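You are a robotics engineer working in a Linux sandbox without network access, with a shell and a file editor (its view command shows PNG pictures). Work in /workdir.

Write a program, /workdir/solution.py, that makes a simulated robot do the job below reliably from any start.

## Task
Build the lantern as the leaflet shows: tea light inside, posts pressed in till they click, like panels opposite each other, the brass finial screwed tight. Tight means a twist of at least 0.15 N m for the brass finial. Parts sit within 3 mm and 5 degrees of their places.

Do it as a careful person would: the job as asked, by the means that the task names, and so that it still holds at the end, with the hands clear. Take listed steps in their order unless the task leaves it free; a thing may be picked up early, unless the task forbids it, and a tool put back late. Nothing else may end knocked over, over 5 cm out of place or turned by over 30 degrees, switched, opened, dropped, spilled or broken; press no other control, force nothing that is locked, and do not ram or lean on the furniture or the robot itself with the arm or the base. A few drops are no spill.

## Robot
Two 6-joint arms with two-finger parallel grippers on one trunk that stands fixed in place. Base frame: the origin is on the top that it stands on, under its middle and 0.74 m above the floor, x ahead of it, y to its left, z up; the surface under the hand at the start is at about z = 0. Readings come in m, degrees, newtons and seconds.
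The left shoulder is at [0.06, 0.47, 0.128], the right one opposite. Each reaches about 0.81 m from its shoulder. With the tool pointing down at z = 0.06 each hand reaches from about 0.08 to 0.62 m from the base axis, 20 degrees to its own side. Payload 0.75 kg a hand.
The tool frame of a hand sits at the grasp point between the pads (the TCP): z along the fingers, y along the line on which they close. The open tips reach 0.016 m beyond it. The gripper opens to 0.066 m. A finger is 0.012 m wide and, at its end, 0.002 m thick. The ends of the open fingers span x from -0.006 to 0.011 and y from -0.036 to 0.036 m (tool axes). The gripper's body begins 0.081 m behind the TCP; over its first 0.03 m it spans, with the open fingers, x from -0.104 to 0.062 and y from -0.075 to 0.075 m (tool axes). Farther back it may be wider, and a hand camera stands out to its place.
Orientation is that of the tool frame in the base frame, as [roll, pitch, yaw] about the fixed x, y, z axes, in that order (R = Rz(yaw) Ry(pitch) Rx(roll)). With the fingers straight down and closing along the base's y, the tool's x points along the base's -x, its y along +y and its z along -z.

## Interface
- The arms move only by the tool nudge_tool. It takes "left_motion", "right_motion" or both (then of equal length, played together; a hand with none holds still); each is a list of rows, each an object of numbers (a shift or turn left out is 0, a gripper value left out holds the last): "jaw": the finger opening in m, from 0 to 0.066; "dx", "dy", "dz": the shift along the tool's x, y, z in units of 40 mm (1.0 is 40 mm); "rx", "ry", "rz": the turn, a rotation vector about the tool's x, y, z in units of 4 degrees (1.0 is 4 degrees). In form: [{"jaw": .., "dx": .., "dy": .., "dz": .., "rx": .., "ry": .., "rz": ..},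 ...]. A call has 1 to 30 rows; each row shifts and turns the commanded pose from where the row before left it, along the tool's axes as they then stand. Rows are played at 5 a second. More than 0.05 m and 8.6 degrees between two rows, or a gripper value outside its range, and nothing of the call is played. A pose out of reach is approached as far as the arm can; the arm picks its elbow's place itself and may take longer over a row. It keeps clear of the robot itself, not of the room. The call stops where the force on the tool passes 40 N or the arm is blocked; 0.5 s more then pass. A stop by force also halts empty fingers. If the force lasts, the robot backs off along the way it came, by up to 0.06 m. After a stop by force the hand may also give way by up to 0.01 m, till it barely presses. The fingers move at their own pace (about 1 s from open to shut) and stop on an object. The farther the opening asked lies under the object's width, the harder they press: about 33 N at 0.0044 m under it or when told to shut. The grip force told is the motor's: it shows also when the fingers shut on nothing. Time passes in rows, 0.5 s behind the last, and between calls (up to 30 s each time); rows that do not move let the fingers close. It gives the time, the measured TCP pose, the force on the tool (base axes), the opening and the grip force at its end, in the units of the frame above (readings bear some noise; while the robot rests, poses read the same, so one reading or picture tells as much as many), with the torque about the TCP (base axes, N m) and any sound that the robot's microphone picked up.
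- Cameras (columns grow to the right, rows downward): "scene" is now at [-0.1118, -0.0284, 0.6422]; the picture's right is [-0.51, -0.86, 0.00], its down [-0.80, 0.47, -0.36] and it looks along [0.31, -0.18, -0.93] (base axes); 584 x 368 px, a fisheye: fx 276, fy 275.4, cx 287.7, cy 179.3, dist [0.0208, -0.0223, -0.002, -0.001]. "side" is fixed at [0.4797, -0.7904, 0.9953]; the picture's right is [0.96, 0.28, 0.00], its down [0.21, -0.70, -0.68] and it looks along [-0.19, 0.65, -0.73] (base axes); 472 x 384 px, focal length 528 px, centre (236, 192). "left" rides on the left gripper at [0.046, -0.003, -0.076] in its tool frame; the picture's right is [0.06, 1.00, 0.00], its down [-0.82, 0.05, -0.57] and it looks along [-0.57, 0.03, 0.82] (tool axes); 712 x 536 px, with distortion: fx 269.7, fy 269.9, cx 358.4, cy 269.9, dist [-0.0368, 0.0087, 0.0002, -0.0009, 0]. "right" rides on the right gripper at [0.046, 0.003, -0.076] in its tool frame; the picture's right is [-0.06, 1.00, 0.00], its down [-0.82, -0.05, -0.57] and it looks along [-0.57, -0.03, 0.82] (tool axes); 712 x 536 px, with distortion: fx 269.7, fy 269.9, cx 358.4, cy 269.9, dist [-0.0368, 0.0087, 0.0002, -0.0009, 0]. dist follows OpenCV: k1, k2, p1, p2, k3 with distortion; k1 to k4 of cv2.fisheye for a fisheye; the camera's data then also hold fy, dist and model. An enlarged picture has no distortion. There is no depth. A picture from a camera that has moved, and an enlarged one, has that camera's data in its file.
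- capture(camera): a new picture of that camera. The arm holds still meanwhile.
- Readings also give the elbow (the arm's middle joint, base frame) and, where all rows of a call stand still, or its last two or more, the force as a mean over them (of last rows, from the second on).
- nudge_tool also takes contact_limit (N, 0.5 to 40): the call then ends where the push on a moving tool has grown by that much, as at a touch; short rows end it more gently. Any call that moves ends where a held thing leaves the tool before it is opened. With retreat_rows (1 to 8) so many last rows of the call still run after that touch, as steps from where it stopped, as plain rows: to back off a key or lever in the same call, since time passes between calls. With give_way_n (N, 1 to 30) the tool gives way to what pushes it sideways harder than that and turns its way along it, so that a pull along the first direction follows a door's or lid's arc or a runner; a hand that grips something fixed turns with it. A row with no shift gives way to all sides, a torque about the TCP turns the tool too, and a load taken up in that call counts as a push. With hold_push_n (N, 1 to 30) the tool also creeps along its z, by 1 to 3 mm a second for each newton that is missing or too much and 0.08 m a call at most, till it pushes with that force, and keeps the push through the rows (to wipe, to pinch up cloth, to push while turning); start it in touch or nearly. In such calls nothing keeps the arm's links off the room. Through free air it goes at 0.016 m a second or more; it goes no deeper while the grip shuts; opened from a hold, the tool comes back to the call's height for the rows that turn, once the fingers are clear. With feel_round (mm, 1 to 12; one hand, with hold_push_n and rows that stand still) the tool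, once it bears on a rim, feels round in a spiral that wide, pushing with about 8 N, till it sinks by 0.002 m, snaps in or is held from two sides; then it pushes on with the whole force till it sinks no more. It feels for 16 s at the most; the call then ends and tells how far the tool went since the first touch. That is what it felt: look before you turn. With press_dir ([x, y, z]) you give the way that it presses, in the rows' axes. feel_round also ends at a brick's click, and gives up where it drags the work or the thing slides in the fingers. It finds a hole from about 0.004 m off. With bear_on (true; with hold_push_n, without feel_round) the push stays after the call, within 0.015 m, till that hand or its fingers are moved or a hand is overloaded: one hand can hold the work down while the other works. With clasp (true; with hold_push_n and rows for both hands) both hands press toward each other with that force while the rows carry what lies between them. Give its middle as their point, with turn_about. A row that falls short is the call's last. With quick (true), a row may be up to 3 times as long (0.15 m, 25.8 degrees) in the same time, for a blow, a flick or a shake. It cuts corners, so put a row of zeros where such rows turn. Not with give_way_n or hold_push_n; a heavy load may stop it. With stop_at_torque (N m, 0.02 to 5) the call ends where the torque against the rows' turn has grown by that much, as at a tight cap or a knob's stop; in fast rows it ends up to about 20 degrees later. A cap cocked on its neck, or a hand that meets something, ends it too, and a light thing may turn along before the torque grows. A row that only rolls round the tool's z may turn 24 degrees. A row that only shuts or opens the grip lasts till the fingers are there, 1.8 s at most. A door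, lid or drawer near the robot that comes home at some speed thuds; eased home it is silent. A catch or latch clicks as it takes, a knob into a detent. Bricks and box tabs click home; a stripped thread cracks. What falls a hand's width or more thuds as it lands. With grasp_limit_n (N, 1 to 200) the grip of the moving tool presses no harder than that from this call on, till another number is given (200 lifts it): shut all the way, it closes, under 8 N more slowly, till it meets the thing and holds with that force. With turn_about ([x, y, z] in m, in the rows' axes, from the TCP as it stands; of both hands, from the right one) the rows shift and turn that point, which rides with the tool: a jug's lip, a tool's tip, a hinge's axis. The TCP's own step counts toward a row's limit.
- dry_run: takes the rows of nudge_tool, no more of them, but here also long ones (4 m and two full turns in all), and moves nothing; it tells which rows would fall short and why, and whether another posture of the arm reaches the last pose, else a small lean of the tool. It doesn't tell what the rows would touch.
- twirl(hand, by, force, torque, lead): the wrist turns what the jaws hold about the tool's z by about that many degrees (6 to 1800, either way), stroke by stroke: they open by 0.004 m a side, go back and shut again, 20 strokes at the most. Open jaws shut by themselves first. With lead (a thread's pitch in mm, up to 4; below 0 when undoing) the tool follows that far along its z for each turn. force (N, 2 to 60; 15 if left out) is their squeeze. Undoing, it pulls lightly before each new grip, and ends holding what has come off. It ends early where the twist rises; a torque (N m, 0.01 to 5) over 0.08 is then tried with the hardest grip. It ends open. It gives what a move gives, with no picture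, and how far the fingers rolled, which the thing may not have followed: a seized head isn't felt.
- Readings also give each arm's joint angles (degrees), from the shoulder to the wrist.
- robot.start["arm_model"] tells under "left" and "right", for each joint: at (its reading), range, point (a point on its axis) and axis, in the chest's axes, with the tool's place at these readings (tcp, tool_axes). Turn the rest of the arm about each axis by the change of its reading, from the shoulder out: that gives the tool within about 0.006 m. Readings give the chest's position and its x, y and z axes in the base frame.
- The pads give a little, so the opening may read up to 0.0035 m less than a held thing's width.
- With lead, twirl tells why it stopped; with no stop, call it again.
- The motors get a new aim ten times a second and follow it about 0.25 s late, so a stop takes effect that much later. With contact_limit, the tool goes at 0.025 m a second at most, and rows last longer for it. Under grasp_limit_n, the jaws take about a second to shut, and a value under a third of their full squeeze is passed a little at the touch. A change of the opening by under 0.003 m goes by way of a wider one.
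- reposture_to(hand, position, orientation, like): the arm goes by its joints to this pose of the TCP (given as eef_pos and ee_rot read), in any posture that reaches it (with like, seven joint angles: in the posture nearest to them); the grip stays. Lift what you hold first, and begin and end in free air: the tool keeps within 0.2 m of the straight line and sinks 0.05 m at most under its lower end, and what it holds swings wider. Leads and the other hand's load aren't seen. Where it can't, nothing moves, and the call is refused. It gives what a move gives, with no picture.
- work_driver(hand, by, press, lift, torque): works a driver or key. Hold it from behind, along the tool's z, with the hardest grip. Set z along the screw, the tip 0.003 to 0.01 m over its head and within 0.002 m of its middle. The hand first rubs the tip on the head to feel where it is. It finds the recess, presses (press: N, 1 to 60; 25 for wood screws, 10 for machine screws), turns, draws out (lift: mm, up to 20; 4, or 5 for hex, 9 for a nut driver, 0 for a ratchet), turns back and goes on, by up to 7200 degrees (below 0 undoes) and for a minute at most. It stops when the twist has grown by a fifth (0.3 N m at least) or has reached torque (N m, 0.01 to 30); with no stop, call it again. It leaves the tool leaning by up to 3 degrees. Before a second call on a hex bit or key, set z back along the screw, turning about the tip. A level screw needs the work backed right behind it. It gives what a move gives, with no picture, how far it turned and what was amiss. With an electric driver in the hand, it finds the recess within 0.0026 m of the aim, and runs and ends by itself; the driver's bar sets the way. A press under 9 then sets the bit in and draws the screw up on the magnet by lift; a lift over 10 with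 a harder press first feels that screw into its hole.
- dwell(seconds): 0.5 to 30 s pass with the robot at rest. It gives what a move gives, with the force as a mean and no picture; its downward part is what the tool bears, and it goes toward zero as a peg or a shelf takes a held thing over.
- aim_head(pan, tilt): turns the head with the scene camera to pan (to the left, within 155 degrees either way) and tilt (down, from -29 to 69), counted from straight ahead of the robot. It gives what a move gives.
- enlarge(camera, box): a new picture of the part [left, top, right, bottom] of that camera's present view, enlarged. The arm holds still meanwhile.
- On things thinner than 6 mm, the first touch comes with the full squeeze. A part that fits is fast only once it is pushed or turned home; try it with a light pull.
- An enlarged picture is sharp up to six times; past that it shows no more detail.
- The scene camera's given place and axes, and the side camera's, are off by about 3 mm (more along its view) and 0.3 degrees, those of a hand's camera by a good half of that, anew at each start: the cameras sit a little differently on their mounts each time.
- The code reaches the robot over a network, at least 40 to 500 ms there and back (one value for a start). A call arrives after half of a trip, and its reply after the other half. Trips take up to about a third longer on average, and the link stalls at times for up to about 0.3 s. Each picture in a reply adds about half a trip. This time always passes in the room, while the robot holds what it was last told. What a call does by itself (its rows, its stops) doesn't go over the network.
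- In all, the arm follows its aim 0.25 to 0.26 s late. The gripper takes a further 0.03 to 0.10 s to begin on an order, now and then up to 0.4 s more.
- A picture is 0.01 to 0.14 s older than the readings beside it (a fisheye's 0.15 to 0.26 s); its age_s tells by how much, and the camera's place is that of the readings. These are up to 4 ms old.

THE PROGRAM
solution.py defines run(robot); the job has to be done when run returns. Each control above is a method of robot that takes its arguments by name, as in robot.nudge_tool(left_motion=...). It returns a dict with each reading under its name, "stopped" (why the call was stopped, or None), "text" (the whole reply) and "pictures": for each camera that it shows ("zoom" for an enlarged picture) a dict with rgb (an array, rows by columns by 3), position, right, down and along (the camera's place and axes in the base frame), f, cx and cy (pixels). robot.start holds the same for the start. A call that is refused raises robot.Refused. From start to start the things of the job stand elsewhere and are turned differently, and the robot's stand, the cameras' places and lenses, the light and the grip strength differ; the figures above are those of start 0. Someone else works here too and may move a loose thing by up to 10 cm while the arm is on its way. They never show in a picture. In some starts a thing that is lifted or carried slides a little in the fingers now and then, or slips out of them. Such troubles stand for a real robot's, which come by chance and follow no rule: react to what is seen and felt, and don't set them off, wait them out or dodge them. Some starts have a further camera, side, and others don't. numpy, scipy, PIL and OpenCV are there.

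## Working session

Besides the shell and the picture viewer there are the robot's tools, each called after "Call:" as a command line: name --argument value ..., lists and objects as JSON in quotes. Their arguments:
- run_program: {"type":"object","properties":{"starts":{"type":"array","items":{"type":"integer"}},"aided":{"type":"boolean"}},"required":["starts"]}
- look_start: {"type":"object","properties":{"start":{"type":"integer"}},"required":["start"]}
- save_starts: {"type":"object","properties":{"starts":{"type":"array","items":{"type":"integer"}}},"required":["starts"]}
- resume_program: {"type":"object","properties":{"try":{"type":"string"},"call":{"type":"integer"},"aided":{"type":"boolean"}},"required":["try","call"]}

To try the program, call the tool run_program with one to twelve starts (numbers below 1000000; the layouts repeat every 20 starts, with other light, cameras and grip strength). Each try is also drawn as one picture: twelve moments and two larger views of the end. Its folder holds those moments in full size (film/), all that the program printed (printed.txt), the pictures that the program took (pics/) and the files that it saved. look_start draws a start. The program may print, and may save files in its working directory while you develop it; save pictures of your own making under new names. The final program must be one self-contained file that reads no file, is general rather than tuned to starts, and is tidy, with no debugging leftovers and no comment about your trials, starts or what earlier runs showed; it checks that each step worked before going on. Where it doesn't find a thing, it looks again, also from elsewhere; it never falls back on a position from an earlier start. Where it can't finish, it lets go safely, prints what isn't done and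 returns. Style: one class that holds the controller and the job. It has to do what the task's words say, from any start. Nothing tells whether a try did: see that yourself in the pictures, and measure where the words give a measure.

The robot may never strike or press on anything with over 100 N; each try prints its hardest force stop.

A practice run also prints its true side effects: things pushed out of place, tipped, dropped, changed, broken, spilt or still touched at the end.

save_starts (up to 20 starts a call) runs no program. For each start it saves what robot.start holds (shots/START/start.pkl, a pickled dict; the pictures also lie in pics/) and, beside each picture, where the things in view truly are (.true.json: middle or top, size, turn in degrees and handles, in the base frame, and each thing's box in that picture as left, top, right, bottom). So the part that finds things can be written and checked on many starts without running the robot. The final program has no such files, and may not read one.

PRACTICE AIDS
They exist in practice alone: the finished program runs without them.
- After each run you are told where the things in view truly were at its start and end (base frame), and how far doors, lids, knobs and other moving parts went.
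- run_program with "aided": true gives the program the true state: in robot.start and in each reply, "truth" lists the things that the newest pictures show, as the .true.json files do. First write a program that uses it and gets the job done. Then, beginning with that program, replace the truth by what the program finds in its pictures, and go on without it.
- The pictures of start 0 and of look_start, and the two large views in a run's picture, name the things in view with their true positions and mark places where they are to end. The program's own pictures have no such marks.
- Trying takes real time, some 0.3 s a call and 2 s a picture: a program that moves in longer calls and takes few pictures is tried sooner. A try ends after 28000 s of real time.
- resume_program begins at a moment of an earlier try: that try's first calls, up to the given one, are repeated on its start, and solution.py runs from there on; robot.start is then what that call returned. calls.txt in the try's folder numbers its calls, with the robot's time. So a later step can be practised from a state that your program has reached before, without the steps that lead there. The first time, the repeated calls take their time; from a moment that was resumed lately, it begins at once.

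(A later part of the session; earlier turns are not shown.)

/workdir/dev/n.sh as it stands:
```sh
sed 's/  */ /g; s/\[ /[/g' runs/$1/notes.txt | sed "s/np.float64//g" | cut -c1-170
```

```bash
cd /workdir; for f in e15 e16 e17 e18; do echo "#### $f"; cat dev/$f.py; done; ls runs/025_start48 runs/027_start1 | head -20; grep -c . runs/025_start48/notes.txt
```

```text
#### e15
def tr(x,h,names=('brass finial','lantern roof','lantern base')):
    r=x.ask('capture',camera='scene'); T={t['name']:t for t in r['truth']}
    return [(np.round(np.array(T[n]['centre'])*1000).astype(int).tolist(),int(T[n].get('yaw'))) for n in names if n in T]
def posts(x):
    r=x.ask('capture',camera='scene'); return [(np.round(np.array(t['centre'])*1000).astype(int).tolist(),t.get('tilt')) for t in r['truth'] if 'post' in t['name']]
def brief(x,h):
    r=x.readings
    return (round(x.posture(h)[5]/DEG,1),r[h+'_width'],r[h+'_wrist_force'],r[h+'_wrist_torque'][2])
def setup(x):
    for h in HANDS:
        q=x.posture(h); e=x.joints(h,x.parking(h)); x.follow(h,list(np.linspace(q,e,12)[1:]),jaw=0.066)
    views=[x.find_board()]; x.note('stand',mm(x.stand))
    b,P=true_parts(x.robot.start['truth']+x.readings['truth'])
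    views+=[x.look('scene',np.array([-0.02,y,0]),180) for y in (0.17,-0.17)]
    for n,p in P.items():
        if n!='base': x.parts[n]=new_part(kind(n),p)
    for h,s in zip(HANDS,(1,-1)):
        for yaw,tilt,at in((-90,0,(0.0,0.15,0.22)),(-20,-15,(0.08,0.17,0.21)),(-110,25,(0.03,0.12,0.19))):
            T=grasp(yaw*s,tilt,np.array(at)*[1,s,1]); x.travel(h,T); views.append(x.look(h,on_plane(x.tool(h)@x.arms[h].mount,np.array([0,-0.25,1]))[0],480))
        x.park(h)
    pickle.dump((views,P,x.stand),open('survey.pkl','wb'))
def main(x):
    setup(x)
    while len(x.steps)>3: h=x.fit_next()
    x.note('posts',x.clicks,posts(x)); x.press_posts(); x.note('posts',x.clicks,posts(x))
    while x.steps: h=x.fit_next()
    part=x.parts['finial']; a=x.arms[h]; seat=part.pose
    now=x.tool(h)@part.hold; goal=now.copy(); goal[:3,3]=seat[:3,3]
    x.lower(h,goal,0.007,0.003,0.002); x.note('lowered',gmm(seat,x.tool(h)@part.hold),brief(x,h),tr(x,h))
    middle=carry(seat,UP*0.022); stops=0
    for stroke in range(12):
        x.bear_down(h,x.tool_at(h,a.planned) if stroke else x.tool(h),PAD,12); track=[x.tool(h)[:2,3]]; stopped=False
        while not stopped and a.planned[5]<149*DEG:
            stopped=x.roll(h,min(150-a.planned[5]/DEG,60),5 if stroke<5 else 2,stop_at_torque=0.25); track.append(x.tool(h)[:2,3])
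            x.note('turn',gmm(seat,x.tool(h))[:3],brief(x,h))
        x.note('stroke',stroke,tr(x,h))
        if stopped:
            x.note(x.readings['text'][-400:]); stops+=1
        elif len(track)>5: middle[:2]=np.mean(track,0)
        x.rest(h); x.set_jaw(h,0.035); x.note('opened',tr(x,h))
        x.roll(h,-150-a.planned[5]/DEG,23)
        if not stroke: g=x.tool_at(h,a.planned)
        g[:3,3]=middle
        x.approach(h,g,UP*0.004,np.zeros(3),slack=1.0*MM)
        x.set_jaw(h,0); x.note('grip',gmm(g,x.tool(h)),brief(x,h))
        if stops: break
    x.bear_down(h,g,PAD,12)
    for j in range(14):
        if x.roll(h,1.5,1.5): break
        x.note('more',np.round((a.planned-x.posture(h))/DEG,2)[5],brief(x,h),tr(x,h))
        if x.readings[h+'_wrist_torque'][2]>0.65: break
    x.rest(h); x.set_jaw(h,0.04); x.draw_back(h); x.note('end',tr(x,h),x.clicks,posts(x))
    x.press_posts(); x.note('posts',x.clicks,posts(x))
    for h in HANDS: x.park(h)
    x.note('end',tr(x,h),x.clicks,posts(x))
#### e16
def main(x):
    setup(x)
    x.steps=x.steps[1:]; seat=x.steps[3][1]
    for k in range(4): x.fit_next()
    x.park('right'); h='left'; a=x.arms[h]; P=x.parts['base'].pose@seat; r=x.readings
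    def post(): return [t[1:] for t in truth(x,'post') if np.hypot(*(np.array(t[1][:2])-carry(inverse(x.stand),P[:3,3])[:2]*1000))<30]
    x.note('post',post(),x.clicks)
    for cyc,(height,side,yaw) in enumerate(((0.108,1,-90),(0.108,-1,-90),(0.06,1,-90),(0.108,1,0))):
        T=P@grasp(yaw,0 if height>0.1 else 30,UP*(height+0.007))@pose((0,side*0.008,0))
        x.travel(h,T@pose(UP*-0.04),0.042); x.glide(h,T@pose(UP*-0.006)); x.approach(h,T,T[:3,2]*-0.006); x.rest(h); T0=x.tool(h)
        x.note('cycle',cyc,gmm(T,T0))
        for w in np.arange(0.034,0.018,-0.001):
            c=x.clicks; x.set_jaw(h,w)
            y=carry(inverse(x.tool(h)),carry(P,UP*height))[1]
            x.note('w',round(w*1e3),r[h+'_width'],'over',round((abs(y)+0.008-r[h+'_width']/2)*1e3,1),'F',r[h+'_grip_force'],r[h+'_wrist_force'])
            if x.clicks!=c: break
        x.note('popped',post()); x.set_jaw(h,0.042); x.glide(h,T@pose(UP*-0.04)); x.note('left',post(),x.clicks)
        T=P@grasp(-90,0,UP*(0.116+0.007+0.002))
        x.travel(h,T@pose(UP*-0.02),0.02); x.glide(h,T@pose(UP*-0.006)); x.approach(h,T,T[:3,2]*-0.005,slack=0.8*MM); x.set_jaw(h,0.0085)
        q=x.posture(h); a.planned=q; a.way=np.zeros(6); x.note('over pin',gmm(T,x.tool(h)))
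        for f in (0,3,5,7,9,12,15,18):
            fr=x.links(h,q); lev=np.array([np.cross(F[:3,:3]@ax,carry(fr[7],PAD)-F[:3,3])[2] for F,ax in zip(fr[1:],JOINT_AXES)])
            x.follow(h,[q,q],gain=0,push=-f*lev/STIFFNESS+np.eye(6)[1]*0.55*DEG); x.note('push',f,gmm(T,x.tool(h)),r[h+'_wrist_force'],x.clicks)
            if x.clicks>0 and f>=(0,9,12,0,15)[cyc]: break
        x.set_jaw(h,0.02); x.glide(h,T@pose(UP*-0.02),0.01); x.note('lifted',post(),x.clicks)
#### e17
def tr(x,names=('brass finial','lantern roof')):
    r=x.ask('capture',camera='scene'); T={t['name']:t for t in r['truth']}
    return [(np.round(np.array(T[n]['centre'])*1000).astype(int).tolist(),int(T[n].get('yaw'))) for n in names if n in T]
def brief(x,h):
    r=x.readings
    return round(float(x.posture(h)[5]/DEG),1),r[h+'_width'],r[h+'_wrist_force'],r[h+'_wrist_torque'][2]
def screw(x,h,lean):
    a=x.arms[h]; x.note('on',tr(x)); total=0; stopped=False
    for stroke in range(11):
        x.regrip(h,lean); start=x.tool(h)
        while not stopped and (a.planned is None or a.planned[5]<(STROKE-3)*DEG):
            x.bear_down(h,(PUSH,),0)
            angle=min(STROKE-a.planned[5]/DEG,100 if total<1500 else 40); total+=angle
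            stopped=x.roll(h,angle,8 if total<1500 else 2.5,stop_at_torque=0.2)
            x.note('turn',int(total),gmm(start,x.tool(h))[:3],brief(x,h))
        x.note('stroke',stroke,tr(x))
        if stopped: x.note(x.readings['text'][-300:]); break
    x.regrip(h,lean); x.bear_down(h,(8,),0)
    for j in range(22):
        if x.roll(h,1.5,1.5): break
        x.note('more',np.round((a.planned-x.posture(h))/DEG,2)[5],brief(x,h),tr(x))
        if x.readings[h+'_wrist_torque'][2]>0.75: break
Dev.screw=screw
def main(x):
    global PUSH
    setup(x); at=np.round(inverse(x.stand)[:2,3]*200)*5; P=x.parts['roof'].pose
    short=at[0]>300; PUSH=2 if at[1]>50 else 5
    if short:
        x.steps=x.steps[-4:]; roof=x.parts['roof']; roof.seat=x.steps.pop(0)[1]
        x.parts['old']=new_part('base',x.parts['base'].pose); x.parts['base'].pose=roof.pose@inverse(roof.seat)
        while x.steps: x.fit_next()
        x.note('end',tr(x))
    else:
        x.steps.pop(0)
        while len(x.steps)>3: x.fit_next()
        x.press_posts(3)
    for h in HANDS: x.park(h)
    x.note('end',x.clicks,truth(x,'post','base','roof'))
#### e18
def peer(x,spot):
    solids,skin=x.fixtures()+x.part_solids(),x.hand_skin(WIDEST); best=None
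    for h in HANDS:
        for height in (0.17,0.25):
            for tilt in (-15,0):
                for yaw in range(-120,121,30):
                    T=grasp(yaw,tilt,spot*[1,1,0]+UP*height+0.02*np.array([np.cos(yaw*DEG),np.sin(yaw*DEG),0]))
                    extra=(height>0.2)*1.0+(tilt==0)*0.3
                    s=x.strain(h,T,0.01,0.01,skin,solids,(best[0] if best else np.inf)-extra)
                    if s is not None: best=(s+extra,h,T)
    _,h,T=best; x.park(HANDS[h=='left']); x.travel(h,T); x.note('peer',spot,h,mm(T),best[0])
    return x.look(h,spot,480)
def main(x):
    for h in HANDS:
        q=x.posture(h); e=x.joints(h,x.parking(h)); x.follow(h,list(np.linspace(q,e,12)[1:]),jaw=0.066)
    views=[x.find_board()]; x.note('stand',mm(x.stand))
    things=x.robot.start['truth']+x.readings['truth']
    b,P=true_parts(things)
    views+=[x.look('scene',np.array([-0.02,y,0]),180) for y in (0.17,-0.17)]
    for n,p in P.items():
        if n!='base': x.parts[n]=new_part(kind(n),p)
    for h,s in zip(HANDS,(1,-1)):
        for yaw,tilt,at in((-90,0,(0.0,0.15,0.22)),(-20,-15,(0.08,0.17,0.21)),(-110,25,(0.03,0.12,0.19))):
            T=grasp(yaw*s,tilt,np.array(at)*[1,s,1]); x.travel(h,T); views.append(x.look(h,on_plane(x.tool(h)@x.arms[h].mount,np.array([0,-0.25,1]))[0],480))
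        x.park(h)
    try:
        for spot in ((0.15,-0.2,0),(0.03,-0.29,0),(0,0.28,0),P['finial'][:3,3]):
            views.append(peer(x,np.array(spot)))
    except Exception as e: x.note('EXC',repr(e))
    pickle.dump((views,P,x.stand,things,x.readings['truth'],x.arms),open('survey.pkl','wb'))
runs/025_start48:
calls.txt
ck_10.pkl
ck_11.pkl
ck_12.pkl
ck_3.pkl
ck_4.pkl
ck_5.pkl
ck_6.pkl
ck_7.pkl
ck_8.pkl
ck_9.pkl
film
film.png
fit_005_base.png
fit_023_tealight.png
fit_030_base.png
fit_030_tealight.png
fit_040_post2.png
fit_048_base.png
266
```

```bash
cd /workdir; for r in 026_start1 027_start1 027_start55 025_start52 025_start55; do echo == $r; grep -E "PRESS|press|HEARD|cycle|over|push|popped|lifted|left \[" runs/$r/notes.txt | sed 's/  */ /g' | cut -c1-120 | tail -n +8 | head -48 | tr '\n' ';' | cut -c1-3000; echo; done
```

```text
== 026_start1

== 027_start1

== 027_start55
[128 270s] pressed 9 [-0.5 1. 0.7 0.1 0.1 -0.1] [1.7, -2.4, 6.2];[129 271s] HEARD snap;[129 271s] pressed 12 [-0.4 1. -0.1 0.2 0.1 0. ] [-5.3, 3.2, 8.4];[132 277s] PLAN post 3 left [ 5. 172.1 74.8 180. 20. 90. ] 0.3;[155 322s] HEARD snap;[163 337s] cycle 0 [-0.7 0.9 -1.3 -0. 0. 0.1];[164 338s] w 34 0.0341 over -2.2 F 0.1 [-0.7, 1.9, -1.3];[165 340s] w 33 0.0329 over -1.9 F 0.1 [-0.3, -1.3, 0.0];[166 342s] HEARD pop;[166 342s] w 32 0.0318 over -0.3 F 0.1 [4.7, -5.7, 1.3];[167 342s] popped [([267, 54, 83], 0)];[170 346s] left [([267, 54, 83], 0)] 3;[175 355s] over pin [ 0.5 0.8 0.3 -0. -0.3 -0.2];[176 356s] push 0 [ 0.6 0.6 0.1 -0. -0.3 -0.2] [1.0, -1.5, 2.9] 3;[179 359s] lifted [([267, 54, 83], 0)] 3;[185 371s] cycle 1 [-0.3 0.6 0.6 -0. -0.2 -0. ];[186 372s] w 34 0.0344 over -1.1 F 0.0 [2.9, -5.5, 1.2];[187 374s] w 33 0.0332 over -0.2 F 0.1 [0.5, -0.3, -0.3];[188 376s] w 32 0.0322 over 0.3 F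 0.0 [2.9, -7.3, 2.7];[189 377s] w 31 0.0314 over 1.0 F 0.1 [0.4, -0.6, -0.1];[190 379s] w 30 0.0301 over 1.6 F 0.1 [1.6, -5.0, 2.0];[191 381s] w 29 0.0293 over 2.1 F 0.1 [1.8, -3.3, 2.3];[192 383s] w 28 0.0281 over 3.1 F 0.0 [-2.7, 5.3, -1.5];[193 384s] w 27 0.0269 over 2.1 F 0.0 [3.9, -7.6, 2.0];[194 385s] w 26 0.0269 over 2.2 F 0.1 [2.7, -6.3, 1.4];[195 387s] w 25 0.0254 over 3.4 F 0.0 [-0.6, 2.3, -0.2];[196 389s] w 24 0.0242 over 3.9 F 0.1 [1.9, -6.0, 1.5];[197 390s] w 23 0.0225 over 4.9 F 0.0 [1.7, -2.8, 0.3];[198 392s] w 22 0.0225 over 4.9 F 0.1 [1.6, -3.1, 0.5];[199 393s] w 21 0.0204 over 6.1 F 0.2 [2.3, -3.6, 0.2];[200 394s] w 20 0.0204 over 6.2 F 0.0 [1.5, -2.7, 1.3];[201 396s] w 19 0.0188 over 7.1 F 0.1 [2.4, -4.1, 0.9];[202 398s] w 18 0.0184 over 7.4 F 0.0 [2.4, -3.2, 0.9];[203 398s] popped [([263, 54, 83], 4)];[206 402s] left [([267, 54, 83], 0)] 3;[211 411s] over pin [ 0.9 1.4 -2.1 0.2 0. -0.2];[212 413s] push 0 [ 1. 1.4 -2.4 0.3 0. -0.2] [-1.7, 4.5, 1.8] 3;[213 414s] HEARD snap;[213 414s] push 3 [ 0.8 1.6 -2.4 0.4 0.1 -0.2] [-3.3, 7.9, 6.1] 4;[214 415s] push 5 [ 0.9 1.5 -2.4 0.4 0. -0.2] [-2.0, 6.9, 8.2] 4;[215 417s] push 7 [ 0.9 1.5 -2.4 0.4 0. -0.2] [-2.8, 5.2, 11.6] 4;[216 418s] push 9 [ 0.9 1.4 -2.5 0.4 0.1 -0.2] [-2.5, 5.0, 13.7] 4;[219 422s] lifted [([267, 54, 83], 0)] 4;[224 433s] cycle 2 [-0.9 -1.2 1.5 -0.5 0.1 -0. ];[225 435s] w 34 0.0341 over -1.0 F 0.6 [2.8, -0.9, 0.9];[226 436s] w 33 0.0331 over -1.3 F 0.1 [-2.4, 2.6, -0.5];[227 438s] HEARD pop;[227 438s] w 32 0.0324 over -0.2 F 0.0 [2.0, -2.9, 1.3];

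== 025_start52
[71 184s] pressed 6 [-0.2 0. 0.7 -0.1 -0. -0.2] [-2.3, 4.3, 2.2];[74 189s] PLAN post 4 left [-52.1 170. 74.8 180. 20. 180. ] 0.4;[92 233s] HEARD snap;[95 238s] PLAN post 3 left [ 5. 172.1 74.8 180. 20. 90. ] 0.3;[109 268s] HEARD snap;[112 274s] PLAN tree panel 1 left [ -57. -202.9 96.8 180. 20. 90. ] 1.3;[126 310s] HEARD pop;[129 320s] pressed 4 [-0.6 -0.6 1.7 -0.3 -0.1 0.2] [-0.6, 0.1, 5.8];[150 376s] HEARD pop, pop;[151 378s] pressed 4 [-2.3 -0.8 1.7 -0. 0.2 -0.3] [-0.2, -1.2, 2.6];[172 431s] pressed 4 [-0.4 -0.1 4.8 0.3 -0.2 0.1] [-0.4, -0.6, 1.8];[195 488s] HEARD pop;[196 489s] pressed 4 [-1.2 -0.3 2.6 -0. 0.1 -0.1] [-1.6, 0.0, 2.7];[199 494s] PLAN roof left [ 120.6 221.9 38. 180. 15. -177. ] 0.1;[213 533s] pressed 4 [-0.5 0.9 -1. 0.2 -0. -0.2] [-2.8, 5.0, 1.0];[217 539s] PRESS 1 -1 10 left [ 40.5 -42.3 165.3 180. 0. 120. ] 0.5 0;[222 552s] HEARD snap;[222 552s] pressed [ 1. -1.1 -3.1 0.2 -0.4 0.2] [-3.0, 10.3, 8.7] 1;[223 554s] HEARD pop;[223 554s] PRESS -1 -1 10 left [-43.5 -42.5 165.2 180. 0. 120. ] 0.5 0;[227 563s] HEARD snap;[228 564s] pressed [ 1.1 1.2 -3. 0.2 -0.3 0.2] [-2.1, 8.4, 3.9] 1;[229 566s] HEARD pop;[229 566s] PRESS 1 1 10 left [ 40.3 41.7 165.2 180. 0. 120. ] 0.5 0;[233 576s] HEARD snap;[234 578s] pressed [-0.1 -0.6 -3. -0.2 -0. 0.3] [1.5, -3.0, 10.7] 1;[235 580s] PRESS -1 1 10 left [-43.7 41.5 165.1 180. 0. 120. ] 0.5 1;[239 589s] HEARD snap;[240 590s] pressed [-0.1 0.3 -2.2 -0.2 -0.3 0.2] [0.0, 0.5, 7.2] 2;[241 592s] PRESS 1 -1 16 left [ 40.5 -42.3 165.3 180. 0. 120. ] 0.5 2;[245 602s] HEARD pop;[246 604s] HEARD snap;[246 604s] pressed [-0.2 -2. -3.1 -0.2 -0.4 -0.1] [-3.1, 8.3, 14.8] 2;[247 606s] HEARD pop;[247 606s] PRESS -1 -1 16 left [-43.5 -42.5 165.2 180. 0. 120. ] 0.5 1;[251 615s] HEARD pop;[252 616s] HEARD snap;[252 616s] pressed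 [ 0.6 1.2 -3. 0.1 -0.4 0.6] [2.9, -9.4, 16.6] 1;[253 618s] PRESS 1 1 16 left [ 40.3 41.7 165.2 180. 0. 120. ] 0.5 1;[257 629s] HEARD snap;[258 630s] pressed [-1.5 -1.2 -3.3 -0.2 -0.1 -0.2] [-1.4, 3.5, 12.9] 2;[259 632s] HEARD pop;[259 632s] PRESS -1 1 16 left [-43.7 41.5 165.1 180. 0. 120. ] 0.5 1;[263 641s] HEARD snap;[264 643s] pressed [ 0.2 -0.5 -2.1 -0.2 0.1 0. ] [1.6, -1.9, 14.1] 2;[265 644s] PRESS 1 -1 22 left [ 40.5 -42.3 165.3 180. 0. 120. ] 0.5 2;[270 657s] HEARD snap;[271 659s] pressed [ 1.7 0.2 -3.3 -0.4 -0.2 -0.1] [3.1, -3.4, 24.3] 3;

== 025_start55
[128 288s] HEARD snap;[128 288s] pressed 12 [-0.4 0. -1. 0.1 -0.2 -0.1] [-1.8, 3.4, 8.4];[131 293s] PLAN post 4 left [-52.1 170. 74.8 180. 20. 180. ] 0.4;
```

```bash
cd /workdir; python3 - <<'EOF'
import pickle
L=pickle.load(open('runs/032_start315/log.pkl','rb'))
for e in L:
    if 455<=e['n']<=472: print(e['n'],e['name'],round(e['r'].get('clock',0),1),e['r'].get('heard'),[k for k in e['kw']], len(e['kw'].get('left_motion',[])))
e=[e for e in L if e['n']==465][0]; print(e['r']['text'])
e=[e for e in L if e['name']=='capture'][5]; print(e['r'].keys())
import glob,collections
c=collections.Counter()
for f in glob.glob('runs/032*/log.pkl'):
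    for e in pickle.load(open(f,'rb')):
        if e['r'].get('heard'): c[e['name'],str(e['r']['heard'])]+=1
print(c)
EOF
grep -n "heard\|snap" runs/032_start315/calls.txt | head
```

```text
455 capture 0 None ['camera'] 0
456 nudge_tool 900.7 None ['left_motion'] 1
457 nudge_tool 902.5 None ['left_motion'] 1
458 nudge_tool 904.0 None ['left_motion'] 4
459 nudge_tool 907.4 None ['left_motion'] 13
460 enlarge 0 None ['camera', 'box'] 0
461 nudge_tool 910.3 None ['left_motion'] 6
462 nudge_tool 911.3 None ['left_motion'] 1
463 nudge_tool 912.7 None ['left_motion'] 1
464 nudge_tool 913.7 snap ['left_motion'] 1
465 nudge_tool 917.1 pop ['left_motion', 'stop_at_torque'] 13
466 capture 0 None ['camera'] 0
467 nudge_tool 918.6 None ['left_motion'] 1
468 nudge_tool 922.8 None ['left_motion', 'stop_at_torque'] 13
469 capture 0 None ['camera'] 0
470 nudge_tool 924.1 pop ['left_motion'] 1
471 nudge_tool 928.6 None ['left_motion', 'stop_at_torque'] 13
472 capture 0 None ['camera'] 0
clock: 917.1
left_eef_pos: [0.3123, 0.0037, 0.1982]
left_ee_rot: [-177.8, 3.1, 169.0]
left_wrist_force: [-2.9, 4.7, 0.5]
left_wrist_torque: [-0.07, 0.18, 0.07]
left_width: 0.0222
left_grip_force: 33.0
left_joint angles: [61.9, 35.8, 0.0, 42.5, -0.9, 98.1, 50.7]
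left_elbow: [0.1662, 0.2728, 0.339]
right_eef_pos: [0.2785, -0.4547, 0.2757]
right_ee_rot: [177.6, 3.0, -173.0]
right_wrist_force: [-1.0, -0.6, 0.2]
right_wrist_torque: [-0.02, 0.0, -0.01]
right_width: 0.0186
right_grip_force: 0.1
right_joint angles: [1.6, -27.5, 0.0, 107.3, 2.7, 97.5, -5.2]
right_elbow: [-0.0258, -0.4713, 0.4191]
left joints allow a turn about the tool's z of: [220.0, -120.0]
chest position: [-0.0001, 0.0, 0.1281]
chest axes: [[1.0, 0.0, 0.0], [0.0, 1.0, 0.0], [0.0, 0.0, 1.0]]
head pan, tilt: [-0.1, 62.0]
heard: pop
dict_keys(['stopped', 'text', 'taken', 'truth'])
Counter({('nudge_tool', 'snap'): 193, ('nudge_tool', 'pop'): 143, ('nudge_tool', 'pop, pop'): 27, ('nudge_tool', 'snap, snap'): 10, ('nudge_tool', 'pop, snap'): 8, ('nudge_tool', 'snap, snap, pop'): 3, ('nudge_tool', 'pop, pop, snap'): 3, ('nudge_tool', 'snap, pop'): 2, ('nudge_tool', 'pop, pop, pop'): 2, ('nudge_tool', 'pop, pop, snap, pop'): 1, ('nudge_tool', 'snap, snap, thud'): 1})
```

View /workdir/runs/032_start315/film.png

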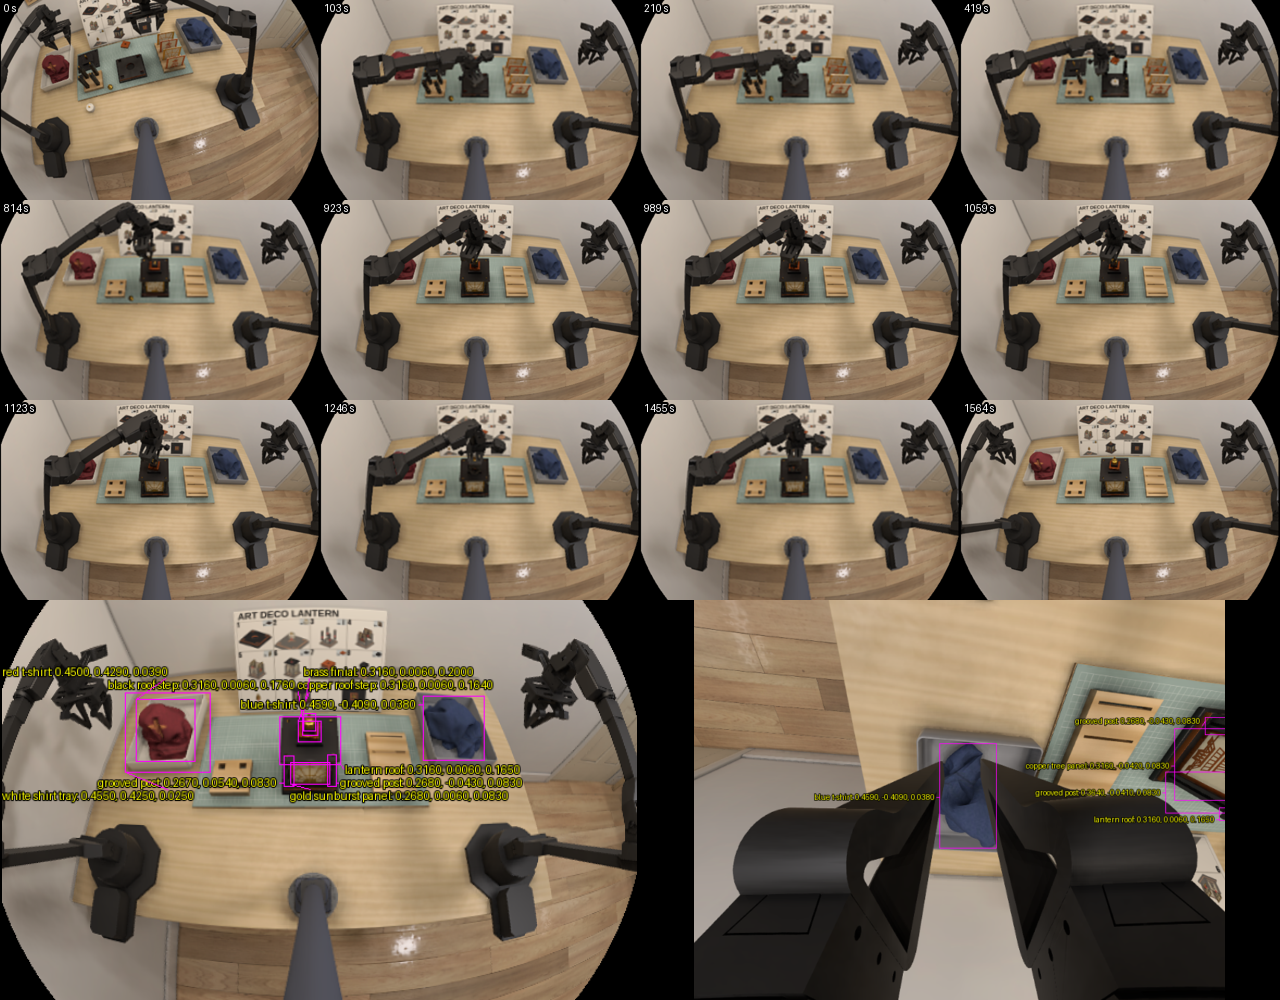

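```bash
cd /workdir; python3 - <<'EOF'
import pickle,glob
for f in sorted(glob.glob('runs/03[02]*/log.pkl')):
    L=pickle.load(open(f,'rb')); t=0; out=''
    for e in L:
        h=e['r'].get('heard')
        if h:
            for w in h.split(', '):
                t+={'snap':1,'pop':-1}.get(w,0)
                if t<0: out+=f'[lo {e["n"]}]'; t=0
                if t>4: out+=f'[hi {e["n"]}]'; t=4
                out+=str(t) if w in('snap','pop') else 'T'
            out+=' '
    print(f[5:18],out[:420])
EOF
```

```text
030_start200/ 1 2 3 4 3 2 1 0 1 0 1 0 1 0 1 0 1 0 1 2 3 2 1 0 12 10 
030_start201/ 
030_start204/ 
030_start206/ 
030_start208/ 1 2 3 4 32 10 1 2 1 0 1 2 
030_start213/ 
032_start300/ 1 2 3 4 3 2 10 1 0 1 2 10 12 1 2 3 2 3 2 10 1 2 3 2 1 2 3 2 1 0 1 0 1 2 3 2 1 2 1 0 1 2 1 2 3 2 3 2 3 2 3 2 1 
032_start302/ 1 2 3 4 3 2 1 2 1 2 10 12T 10 1 0 
032_start303/ 1 2 3 4 32 10 1 2 3 21 0 1 2 3 2 1 0 12 3 2 10 12 1 2 1 2 1 01 2 1 2 3 21 0 1 0 1 0 12 1 2 3 2 1 2 1 2 3 
032_start306/ 1 2 3 4 3 2 1 0 1 0 1 0 12 10 1 0 1 23 2 3 2 10 1 2 3 2 10 1 2 3 2 3 2 3 2 1 2 3 210 1 2 3 2 1 2 1 0 1 2 3 21 0 1 2 1 0 1 2 3 2 3 21 0 12 1 2 3 21 0 1 2 3 2 1 2 1 0 1 2 3 2 1 2 10 1 2 3 2 3 21 01 2 343 2 1 2 1 2 3 2 3 2 12 3 2 12 3 
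032_start307/ 1 2 3 4 3 2 10 1 0 1 0 
032_start310/ 1 2 3 4 3 4 3 4 3 2 10 1 0 1 0 1 0 1 0 1 2 3 2 32 10 1 2 3 2 12 1 0 1 2 12 1 2 3 212 1 2 1 0 1 2 1 0 1 2 1 2 3 210 1 2 3 2 3 2 3 212 10 12 3 2 1 0 1 2 1 0 1 2 3 2 1 2 1 2 3 2 3 2121 2 3 2 3 2 343 23 212 3 
032_start312/ 1 2 3 4 3 4 3 2 1 0 12 10 1 2 3 2 10 1 0 1 0 
032_start315/ 1 2 3 4 3 2 1 2 1 0 1 0 [lo 470]0 1 0 1 0 1 2 10 1 2 3 2 1 2 1 2 1 232 3 21 2 12 3 2 1 0 1 2 32 3 2 10 12 1 
```

```bash
cd /workdir; python3 - <<'EOF'
import re
for s in (306,310,300,303):
    print('==',s); out=''
    for l in open(f'runs/032_start{s}/notes.txt'):
        t=re.sub(r' +',' ',l.strip()); k=t.split('] ',1)[1] if '] ' in t else t
        if k.startswith('PRESS'):
            if out and '(0, 0)' not in out: print(out[:230])
            m=re.match(r'PRESS (\(.*?\)) (\w+) \[(.*?)\] (\S+) (\S+)',k); out=f"{t.split(']')[0]}] {m[1]} {m[2]} yaw {m[3].split()[-1]} n={m[5]}: "
        elif out:
            w=k.split()
            if w[0]=='HEARD': out+=k[6:].upper().replace('SNAP','S').replace('POP','P').replace(', ','')+'>'
            elif w[0]=='sink': out+='s '
            elif w[0] in('press','ease'): out+=w[0][0]+w[1]+' '
            elif w[0]=='near': out+='n '
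            elif w[0]=='lift': out+='L '
            elif w[0]=='MISHAP': out+='MISHAP '
EOF
```

```text
== 306
[686 1162s] (46, -46) right yaw -91.4 n=2: n n s s S>s p6 p9 p12 e11 e8 e5 e2 P>e-1 L 
[705 1193s] (-46, -46) right yaw -91.4 n=2: n s S>s s s s s s s p6 p9 p12 e11 e8 e5 e2 e-1 L 
[727 1220s] (46, 46) left yaw 88.5 n=3: n s s s s s s s s p6 p9 p12 e11 e8 P>e5 e2 e-1 L 
[750 1252s] (-46, 46) left yaw 88.6 n=2: n n s s s s s p6 p9 p12 e11 e8 e5 P>e2 e-1 L 
[845 1360s] (46, -46) right yaw -91.7 n=1: n s S>s s P>p6 p9 p12 e11 e8 e5 P>e2 e-1 L 
[863 1389s] (-46, -46) right yaw -91.7 n=0: n s s S>s s s s s s p6 p9 p12 e11 e8 e5 e2 e-1 L 
[885 1415s] (46, 46) left yaw 88.1 n=1: n s S>s s s s s s s p6 p9 p12 e11 e8 e5 e2 e-1 L 
[908 1448s] (-46, 46) left yaw 88.2 n=2: n s S>s s PP>p6 p9 p12 e11 e8 e5 e2 e-1 L 
[1082 1642s] (46, -46) right yaw -91.9 n=1: n s S>s s s s s s s p6 P>p9 p12 e11 e8 e5 e2 P>e-1 L 
[1105 1676s] (-46, -46) right yaw -92. n=0: n s S>s s s s s s s p6 p9 p12 e11 e8 e5 e2 e-1 L 
[1127 1702s] (46, 46) left yaw 87.9 n=1: n n s S>s s s s s s s p6 p9 p12 e11 e8 e5 e2 e-1 L 
[1151 1737s] (-46, 46) left yaw 88.1 n=2: n s s s s S>s p6 p9 P>p12 e11 e8 e5 P>e2 e-1 L 
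== 310
[851 1390s] (46, -46) right yaw -90.3 n=0: n S>n s s s s s s s s p6 p9 p12 e11 e8 e5 e2 e-1 L 
[875 1427s] (-46, -46) right yaw -90.3 n=1: n n S>s s s s s s s s p6 p9 p12 e11 e8 e5 e2 e-1 L 
[898 1455s] (46, 46) left yaw 89.6 n=2: n s S>s s s s s s s p6 p9 p12 e11 e8 e5 P>e2 e-1 L 
[921 1488s] (-46, 46) left yaw 89.6 n=2: n s s S>s s p6 p9 p12 e11 e8 e5 e2 e-1 L 
[1021 1606s] (46, -46) right yaw -90.4 n=3: n s s s s s s s s p6 p9 p12 e11 e8 e5 P>e2 e-1 L 
[1045 1642s] (-46, -46) right yaw -90.6 n=2: n n n s s s s s s s s p6 p9 p12 e11 e8 e5 P>e2 e-1 L 
[1069 1672s] (46, 46) left yaw 89.4 n=1: n n P>s S>s s s s s s s p6 p9 p12 e11 e8 e5 e2 e-1 L 
[1093 1708s] (-46, 46) left yaw 89.5 n=1: n s S>s s s s s s s p6 p9 p12 e11 e8 e5 P>e2 e-1 L 
[1187 1815s] (46, -46) right yaw -90.6 n=1: n s S>s s s s s s s p6 p9 p12 e11 e8 e5 e2 e-1 L 
[1210 1850s] (-46, -46) right yaw -90.7 n=2: n s S>s s s s s s s p6 p9 p12 e11 e8 e5 e2 e-1 L 
[1232 1876s] (46, 46) left yaw 89.5 n=3: n s s s s s s s s p6 p9 p12 e11 e8 e5 P>e2 e-1 L 
[1255 1910s] (-46, 46) left yaw 89.5 n=2: n s S>s s s s s s s p6 p9 p12 e11 e8 e5 e2 e-1 L 
== 300
[967 1521s] (46, -46) right yaw -90.1 n=1: P>S>n n MISHAP 
[1014 1591s] (46, -46) right yaw -90.1 n=1: n s s s s P>s s s s S>p6 p9 p12 e11 e8 e5 e2 e-1 L 
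[1036 1618s] (-46, -46) right yaw -90.1 n=1: n s s s s s s S>s s p6 p9 p12 e11 e8 e5 e2 e-1 L 
[1058 1645s] (46, 46) left yaw 89.9 n=2: n S>s s s s s s s s p6 p9 p12 e11 e8 P>e5 e2 e-1 L 
[1081 1679s] (-46, 46) left yaw 89.9 n=2: n n s s s P>s s s S>p6 p9 p12 e11 e8 e5 e2 P>e-1 L 
[1138 1762s] (46, -46) right yaw -90.1 n=1: n s s s s s s s s p6 p9 p12 e11 e8 e5 P>e2 e-1 L 
[1160 1788s] (-46, -46) right yaw -90.1 n=0: n s S>s s s s s s s p6 p9 p12 e11 e8 e5 e2 e-1 L 
[1182 1815s] (46, 46) left yaw 89.9 n=1: n n n n s s S>s s s s s s p6 p9 p12 e11 P>e8 e5 e2 e-1 L 
[1208 1854s] (-46, 46) left yaw 89.9 n=1: n S>s s s s s s s s p6 p9 p12 e11 e8 e5 e2 e-1 L 
[1273 1943s] (46, -46) right yaw -90.1 n=2: n n n s s s s s S>s s s P>p6 S>p9 p12 e11 e8 e5 e2 e-1 L 
[1297 1974s] (-46, -46) right yaw -90.1 n=3: n n s s s s s s s s p6 p9 p12 e11 e8 e5 P>e2 e-1 L 
[1320 2003s] (46, 46) left yaw 89.9 n=2: S>n P>n n S>s s s s s s s s p6 p9 p12 e11 e8 e5 P>e2 e-1 L 
[1345 2040s] (-46, 46) left yaw 89.9 n=2: n n n n s s s s s s s s p6 p9 p12 e11 e8 e5 P>e2 e-1 L 
== 303
[718 1179s] (46, -46) right yaw -90.3 n=0: n S>n n MISHAP 
[779 1268s] (46, -46) right yaw -90.3 n=1: n n s s s s s s S>s s p6 p9 p12 e11 e8 e5 e2 e-1 L 
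[802 1299s] (-46, -46) right yaw -90.3 n=2: n s s s s s s s s S>p6 p9 p12 e11 e8 e5 e2 e-1 L 
[824 1328s] (46, 46) left yaw 89.7 n=3: n n s s s s s s s s p6 p9 e8 e5 e2 e-1 L 
[846 1365s] (-46, 46) right yaw -90.3 n=3: n n n s s s s s s s s p6 p9 p12 e11 e8 e5 e2 e-1 L 
[912 1468s] (46, -46) right yaw -90.3 n=3: n n s s s s s s s s p6 p9 p12 e11 e8 e5 P>e2 e-1 L 
[935 1499s] (-46, -46) right yaw -90.3 n=2: n s s s s P>s s s s S>p6 p9 p12 e11 e8 e5 e2 e-1 P>L 
[957 1528s] (46, 46) left yaw 89.7 n=1: n n n s s s s s s s s p6 p9 p12 e11 e8 e5 e2 e-1 L 
[982 1570s] (-46, 46) right yaw -90.3 n=1: n n s s s s s s s s e2 e-1 L 
[1043 1664s] (46, -46) right yaw -90.3 n=1: n n s s s s s S>s p6 p9 p12 e11 e8 e5 e2 e-1 L 
[1064 1693s] (-46, -46) right yaw -90.3 n=2: n n s s s s s s S>s s p6 p9 p12 e11 e8 e5 e2 e-1 L 
[1087 1724s] (46, 46) left yaw 89.7 n=3: n n n s s s s s p6 p9 e8 e5 e2 e-1 L 
[1107 1759s] (-46, 46) right yaw -90.3 n=3: n n n n s s s s s s s s p6 p9 p12 e11 e8 e5 e2 e-1 L 
```

```bash
cd /workdir; sh dev/n.sh 032_start302 | awk '/\[228 /,/\[302 /' | cut -c1-165 | head -90
```

```text
[228 492s] fit base [0.6 0.4 9.3 0. -0.1 -0.1] d [0.4 0. -0. -0. 0. -0.1] 0.28 1.0 1977 
[228 492s] fit panel 2 [48.7 0.3 28.4 0.3 -0.1 90. ] d [0.2 0. -3. 0.1 0.3 0.2] 0.47 1.0 102 
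[228 492s] fit panel 2 [48.3 0.3 32.6 0.4 -0. 90. ] d [-0.3 0. -3.7 0. 0.5 0.1] 0.39 1.0 125 
[228 492s] fit panel 2 [49. -1.2 135.9 -0.6 -0.3 90. ] d [0.4 -1.4 -1.4 0.3 -0.5 0.1] 0.25 1.0 253 
[228 492s] SEATED panel 2 [0.2 0. -3. 0.1 0.3 0.2] True
[228 492s] checkpoint 5
[229 492s] fit roof [122.1 222.7 9.4 -0.2 0.3 3.1] d [-0.2 -0.3 -0. -0. 0. 0.1] 0.4 0.99 435 
[229 492s] fit copper step [129.6 -5.7 9. -0.1 0.1 57.4] d [0. 0. 0. 0. 0. 0.] 0.0 0.5 0 **
[229 492s] fit black step [176.7 78.8 9.1 -0. 0.4 41.2] d [-0.1 0.2 -0. -0. -0. -0. ] 0.61 0.5 12 **
[229 492s] fit finial [-156.5 -160.3 -0.1 -0.2 0. -61.6] d [0.4 -0.3 0. 0. 0. -0. ] 0.36 0.93 173 
[229 492s] PLAN panel 4 right [98.2 -209.1 104.8 -179.3 30.1 -89.5] 2.0
[232 504s] fit panel 4 [99.9 -205.3 9. -1.7 0. 91. ] d [0.7 0. 0. -0.1 -1.2 0.8] 0.34 1.0 113 
[234 509s] near [-0.6 1.3 0.9] [0.1 -1. 2.6]
[235 511s] near [-0.7 0.7 -1.2] [-0.1 -1.2 2.4]
[236 512s] gripped [-0.9 0.5 -1.8 -0.2 -1.2 2.4] 0.0021
[240 521s] fit panel 4 [-54.4 -5.8 168.4 -1.9 -1.4 91. ] d [0. 1. -0.5 -0.1 0.1 0.2] 0.46 1.0 241 
[240 521s] fit base [0.2 0.3 9.3 0. -0.1 -0.1] d [-0.4 -0.1 -0. -0. -0. 0.1] 0.25 1.0 1494 
[241 525s] near [-5.2 -7.6 2.7] [0.6 -1.1 1.1]
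[242 526s] near [-3.7 -9.5 6.7] [0.6 -0.9 0.9]
[243 528s] near [-3.1 -12.2 5.2] [0.1 -0.9 0.9]
[244 530s] near [-3.5 -13.5 1.7] [-0.6 -0.8 1.1]
[245 532s] HEARD snap
[245 532s] TRY sunburst panel 0.114 [-4. -13.3 117.5 -0.6 -0.8 1.2] [-2.5 -9.8 114.2 0.1 -0.4 1.2] [4.4, 13.5, 10.3] blocked
[246 534s] near [-3.5 -11.9 -2.5] [-0.8 -0.2 1.2]
[247 536s] near [-5.2 -15.7 -5. ] [-2. -0.2 1.3]
[248 538s] near [-5.3 -12.6 -11.6] [-2.1 0.1 1.4]
[249 540s] HEARD pop
[249 540s] near [-4.4 -13.2 -11. ] [-2.2 0.3 1.4]
[250 542s] HEARD snap
[250 542s] TRY sunburst panel 0.114 [-4.9 -13. 104.8 -2.2 0.2 1.5] [-4.5 -11.9 104.1 -1.7 0.1 1.3] [6.1, 14.8, 11.0] IN
[251 544s] near [-5.2 -10.3 -4.3] [-1.5 -0.4 1.4]
[252 546s] near [-5.1 -10.1 -4.3] [-1.2 -0.2 1.3]
[253 548s] near [-4.6 -11.6 -4.1] [-1.4 0.1 1.3]
[254 550s] near [-4.3 -11.9 -4.2] [-1.3 0.1 1.1]
[255 551s] TRY sunburst panel 0.106 [-4.8 -11.7 103.6 -1.3 0.1 1.2] [-4.6 -9.6 103.3 -0.4 -0.1 1.1] [3.6, 12.6, 11.2] IN
[256 557s] STOP nudge_tool stopped in row 24 (right hand): the force on the tool passed its limit at 40 N (the readings are from after the stop); the commanded pose 
[256 557s] HEARD pop, pop
[256 557s] MISHAP the right arm was stopped: stopped in row 24 (right hand): the force on the tool passed its limit at 40 N (the readings are from after the stop); t
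[260 561s] fit panel 4 [-38.3 -9.4 148.1 0.1 3.6 88.6] d [-0.3 -3.1 1.8 -1.7 -0.2 0.8] 0.22 1.0 232 **
[260 561s] fit panel 4 [-36.7 -9.1 149.6 -0.1 0.3 86.6] d [1.2 -2.9 3.3 1.6 -0.5 -1.2] 0.23 1.0 225 **
[260 561s] fit panel 4 [-36.9 -13.6 159.5 -0.4 3.4 86.7] d [1.1 -7.4 13.3 -1.5 -0.6 -1.1] 0.26 1.0 200 
[260 561s] fit base [0.5 0. 9.3 0. -0. 0.5] d [0.3 -0.3 0. -0. 0. 0.5] 0.21 1.0 1623 **
[260 561s] fit base [0.5 0. 9.3 0. -0. 0.5] d [0.3 -0.3 0. -0. 0. 0.5] 0.21 1.0 1623 **
[261 566s] near [5.1 -3. -13.2] [-1.6 0.9 -1.3]
[262 568s] near [-0.1 -0.4 -7.7] [-1.1 0.6 -0.1]
[263 570s] near [-1. 0.5 -5.3] [-0.7 0.5 -0.1]
[264 572s] near [-0.4 0.3 -2.4] [-0.1 0.2 -0.2]
[265 574s] TRY sunburst panel 0.114 [-1. 0.5 113.4 -0.1 0.1 -0.1] [0.3 0.1 109.2 -0.1 0.1 -0.2] [8.1, 21.3, 6.5] IN
[266 576s] near [0. 1. -0.3] [-0.1 -0.2 0. ]
[267 578s] near [0.8 -0.2 0.1] [0.1 0. -0. ]
[268 579s] TRY sunburst panel 0.106 [0.3 -0. 107.9 0.1 -0. 0.1] [0.2 -0.5 102.1 0.1 -0. -0.1] [8.0, 18.3, 4.3] IN
[269 586s] down [0. 4.8 14.1 1.7 -0.5 -0. ] [1.3, 4.5, 6.1]
[274 590s] fit base [0.6 -0.2 9.3 0. -0.1 0.7] d [0.5 -0.5 0. 0. 0. 0.8] 0.15 1.0 1425 **
[274 590s] fit base [0.6 -0.2 9.3 0. -0.1 0.7] d [0.4 -0.5 0. 0. -0. 0.8] 0.15 1.0 1424 **
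[274 590s] fit panel 4 [-49. 0.3 28.9 -2.4 0.6 93.6] d [-1.2 -0. -2.3 -0.5 -2.3 3.7] 0.34 1.0 115 
[274 590s] fit panel 4 [-49.1 0.7 37. -2.4 0.6 93.7] d [-1.3 0.3 0.8 -0.5 -2.4 3.8] 0.27 1.0 138 
[274 590s] fit panel 4 [-47.5 -1.3 136.8 -0.4 -0.7 85.9] d [0.3 -1.7 -0.4 0.6 -0.4 -4. ] 0.16 1.0 188 **
[274 590s] SEATED panel 4 [-1.2 -0. -2.3 -0.5 -2.3 3.7] True
[274 590s] checkpoint 4
[275 590s] fit roof [122. 222.7 9.4 -0.2 0.3 3.1] d [-0.2 -0.3 -0. -0. 0. 0.1] 0.41 1.0 475 
[275 590s] fit copper step [129.6 -5.7 9. -0.1 0.1 57.4] d [0. 0. 0. 0. 0. 0.] 0.0 0.5 0 **
[275 590s] fit black step [176.9 78.5 9.2 -0. 0.4 41.2] d [0.1 -0. 0. -0. 0. -0. ] 0.42 0.82 50 
[275 590s] fit finial [-156.6 -160.2 -0.1 -0.2 0. -61.6] d [0.4 -0.2 0. 0. 0. -0. ] 0.31 0.93 173 
[275 590s] PLAN roof left [121. 223.1 38. -179.8 14.7 -176.9] 0.0
[278 604s] fit roof [122.3 223.1 8.9 -0.2 0.2 3. ] d [0. 0.1 -0.6 0. -0.1 0. ] 0.33 0.96 292 
[280 609s] near [0. -0.6 -0.5] [-0. -0.1 0.2]
[281 610s] gripped [-0.1 0.1 -1. 0.1 -0. 0.3] 0.0556
[286 622s] fit roof [0.9 6.9 157.1 0.7 0.5 -90.2] d [-0. 0.4 0.1 0. -0. -0.4] 0.3 0.78 573 
[286 622s] fit roof [0.9 6.9 157.1 0.7 0.5 -90.2] d [-0. 0.4 0.1 0. -0. -0.4] 0.3 0.78 573 
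[286 622s] fit roof [0.9 7. 157.1 0.7 0.5 -90.2] d [-0. 0.5 0.1 0. -0. -0.4] 0.3 0.78 573 
[286 622s] fit base [0.4 1.7 9.3 0. -0.1 -0.2] d [0.3 1.4 0. -0. 0. -0.1] 0.12 1.0 802 **
[286 622s] fit base [-4.3 1.5 9.3 0. -0.1 7.7] d [-4.5 1.2 -0. 0. -0. 7.7] 0.13 1.0 565 **
[287 628s] near [1.5 -0.6 4.5] [-0.1 -0.6 -0.1]
[288 630s] near [0.1 -0.8 2. ] [-0.3 -0.2 -0.2]
[289 632s] near [1. 0.1 1.1] [-0. -0.2 -0. ]
[290 634s] near [1.5 -0.9 1.2] [-0.4 -0.1 0.1]
[291 635s] HEARD snap, snap, thud
[291 635s] TRY roof 0.008 [1.1 -1.1 11.1 -0.4 -0.2 -0. ] [1.7 -2. 8.6 -0.8 -0.4 0.2] [0.9, -1.9, 9.6] blocked
[292 637s] HEARD pop, pop
[292 637s] near [-0.6 0.5 -0.5] [0.2 -0.1 0.1]
[293 639s] TRY roof 0.008 [-1. 0.3 9.4 0.2 -0.1 -0. ] [0.7 -1.2 6.1 -0.1 -0.3 0.1] [0.9, -2.0, 7.4] blocked
[296 640s] fit roof [-0.6 -0.2 147.5 0.4 -3.8 -89.7] d [-0. -0.7 1.1 -4.2 -0.5 0.5] 0.28 0.77 557 
[296 640s] fit roof [-0.6 -0.1 147.5 0.4 -3.9 -89.7] d [0. -0.7 1.1 -4.3 -0.5 0.5] 0.29 0.77 556 
[296 640s] fit roof [-0.6 -0.1 147.5 0.4 -3.9 -89.7] d [0. -0.6 1.1 -4.3 -0.5 0.5] 0.29 0.77 556 
[296 640s] fit base [-0.1 0. 9.3 0. -0.1 1.1] d [-0.3 -0.3 -0. -0. -0. 1.1] 0.16 1.0 750 **
[296 640s] fit base [-0.1 -0.1 9.3 0. -0.1 0.8] d [-0.2 -0.5 -0. -0. -0. 0.8] 0.16 1.0 778 **
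[297 645s] near [0.3 -0.6 0.4] [-0.2 -0.2 0. ]
[298 647s] TRY roof 0.008 [0. -1. 10.4 -0.1 -0.3 -0. ] [1. -0.9 7. -0.3 -0.3 -0.1] [-2.7, 3.2, 5.4] blocked
[299 649s] HEARD snap
[299 649s] near [-0.1 -0.1 -0.3] [0.1 0. -0. ]
```

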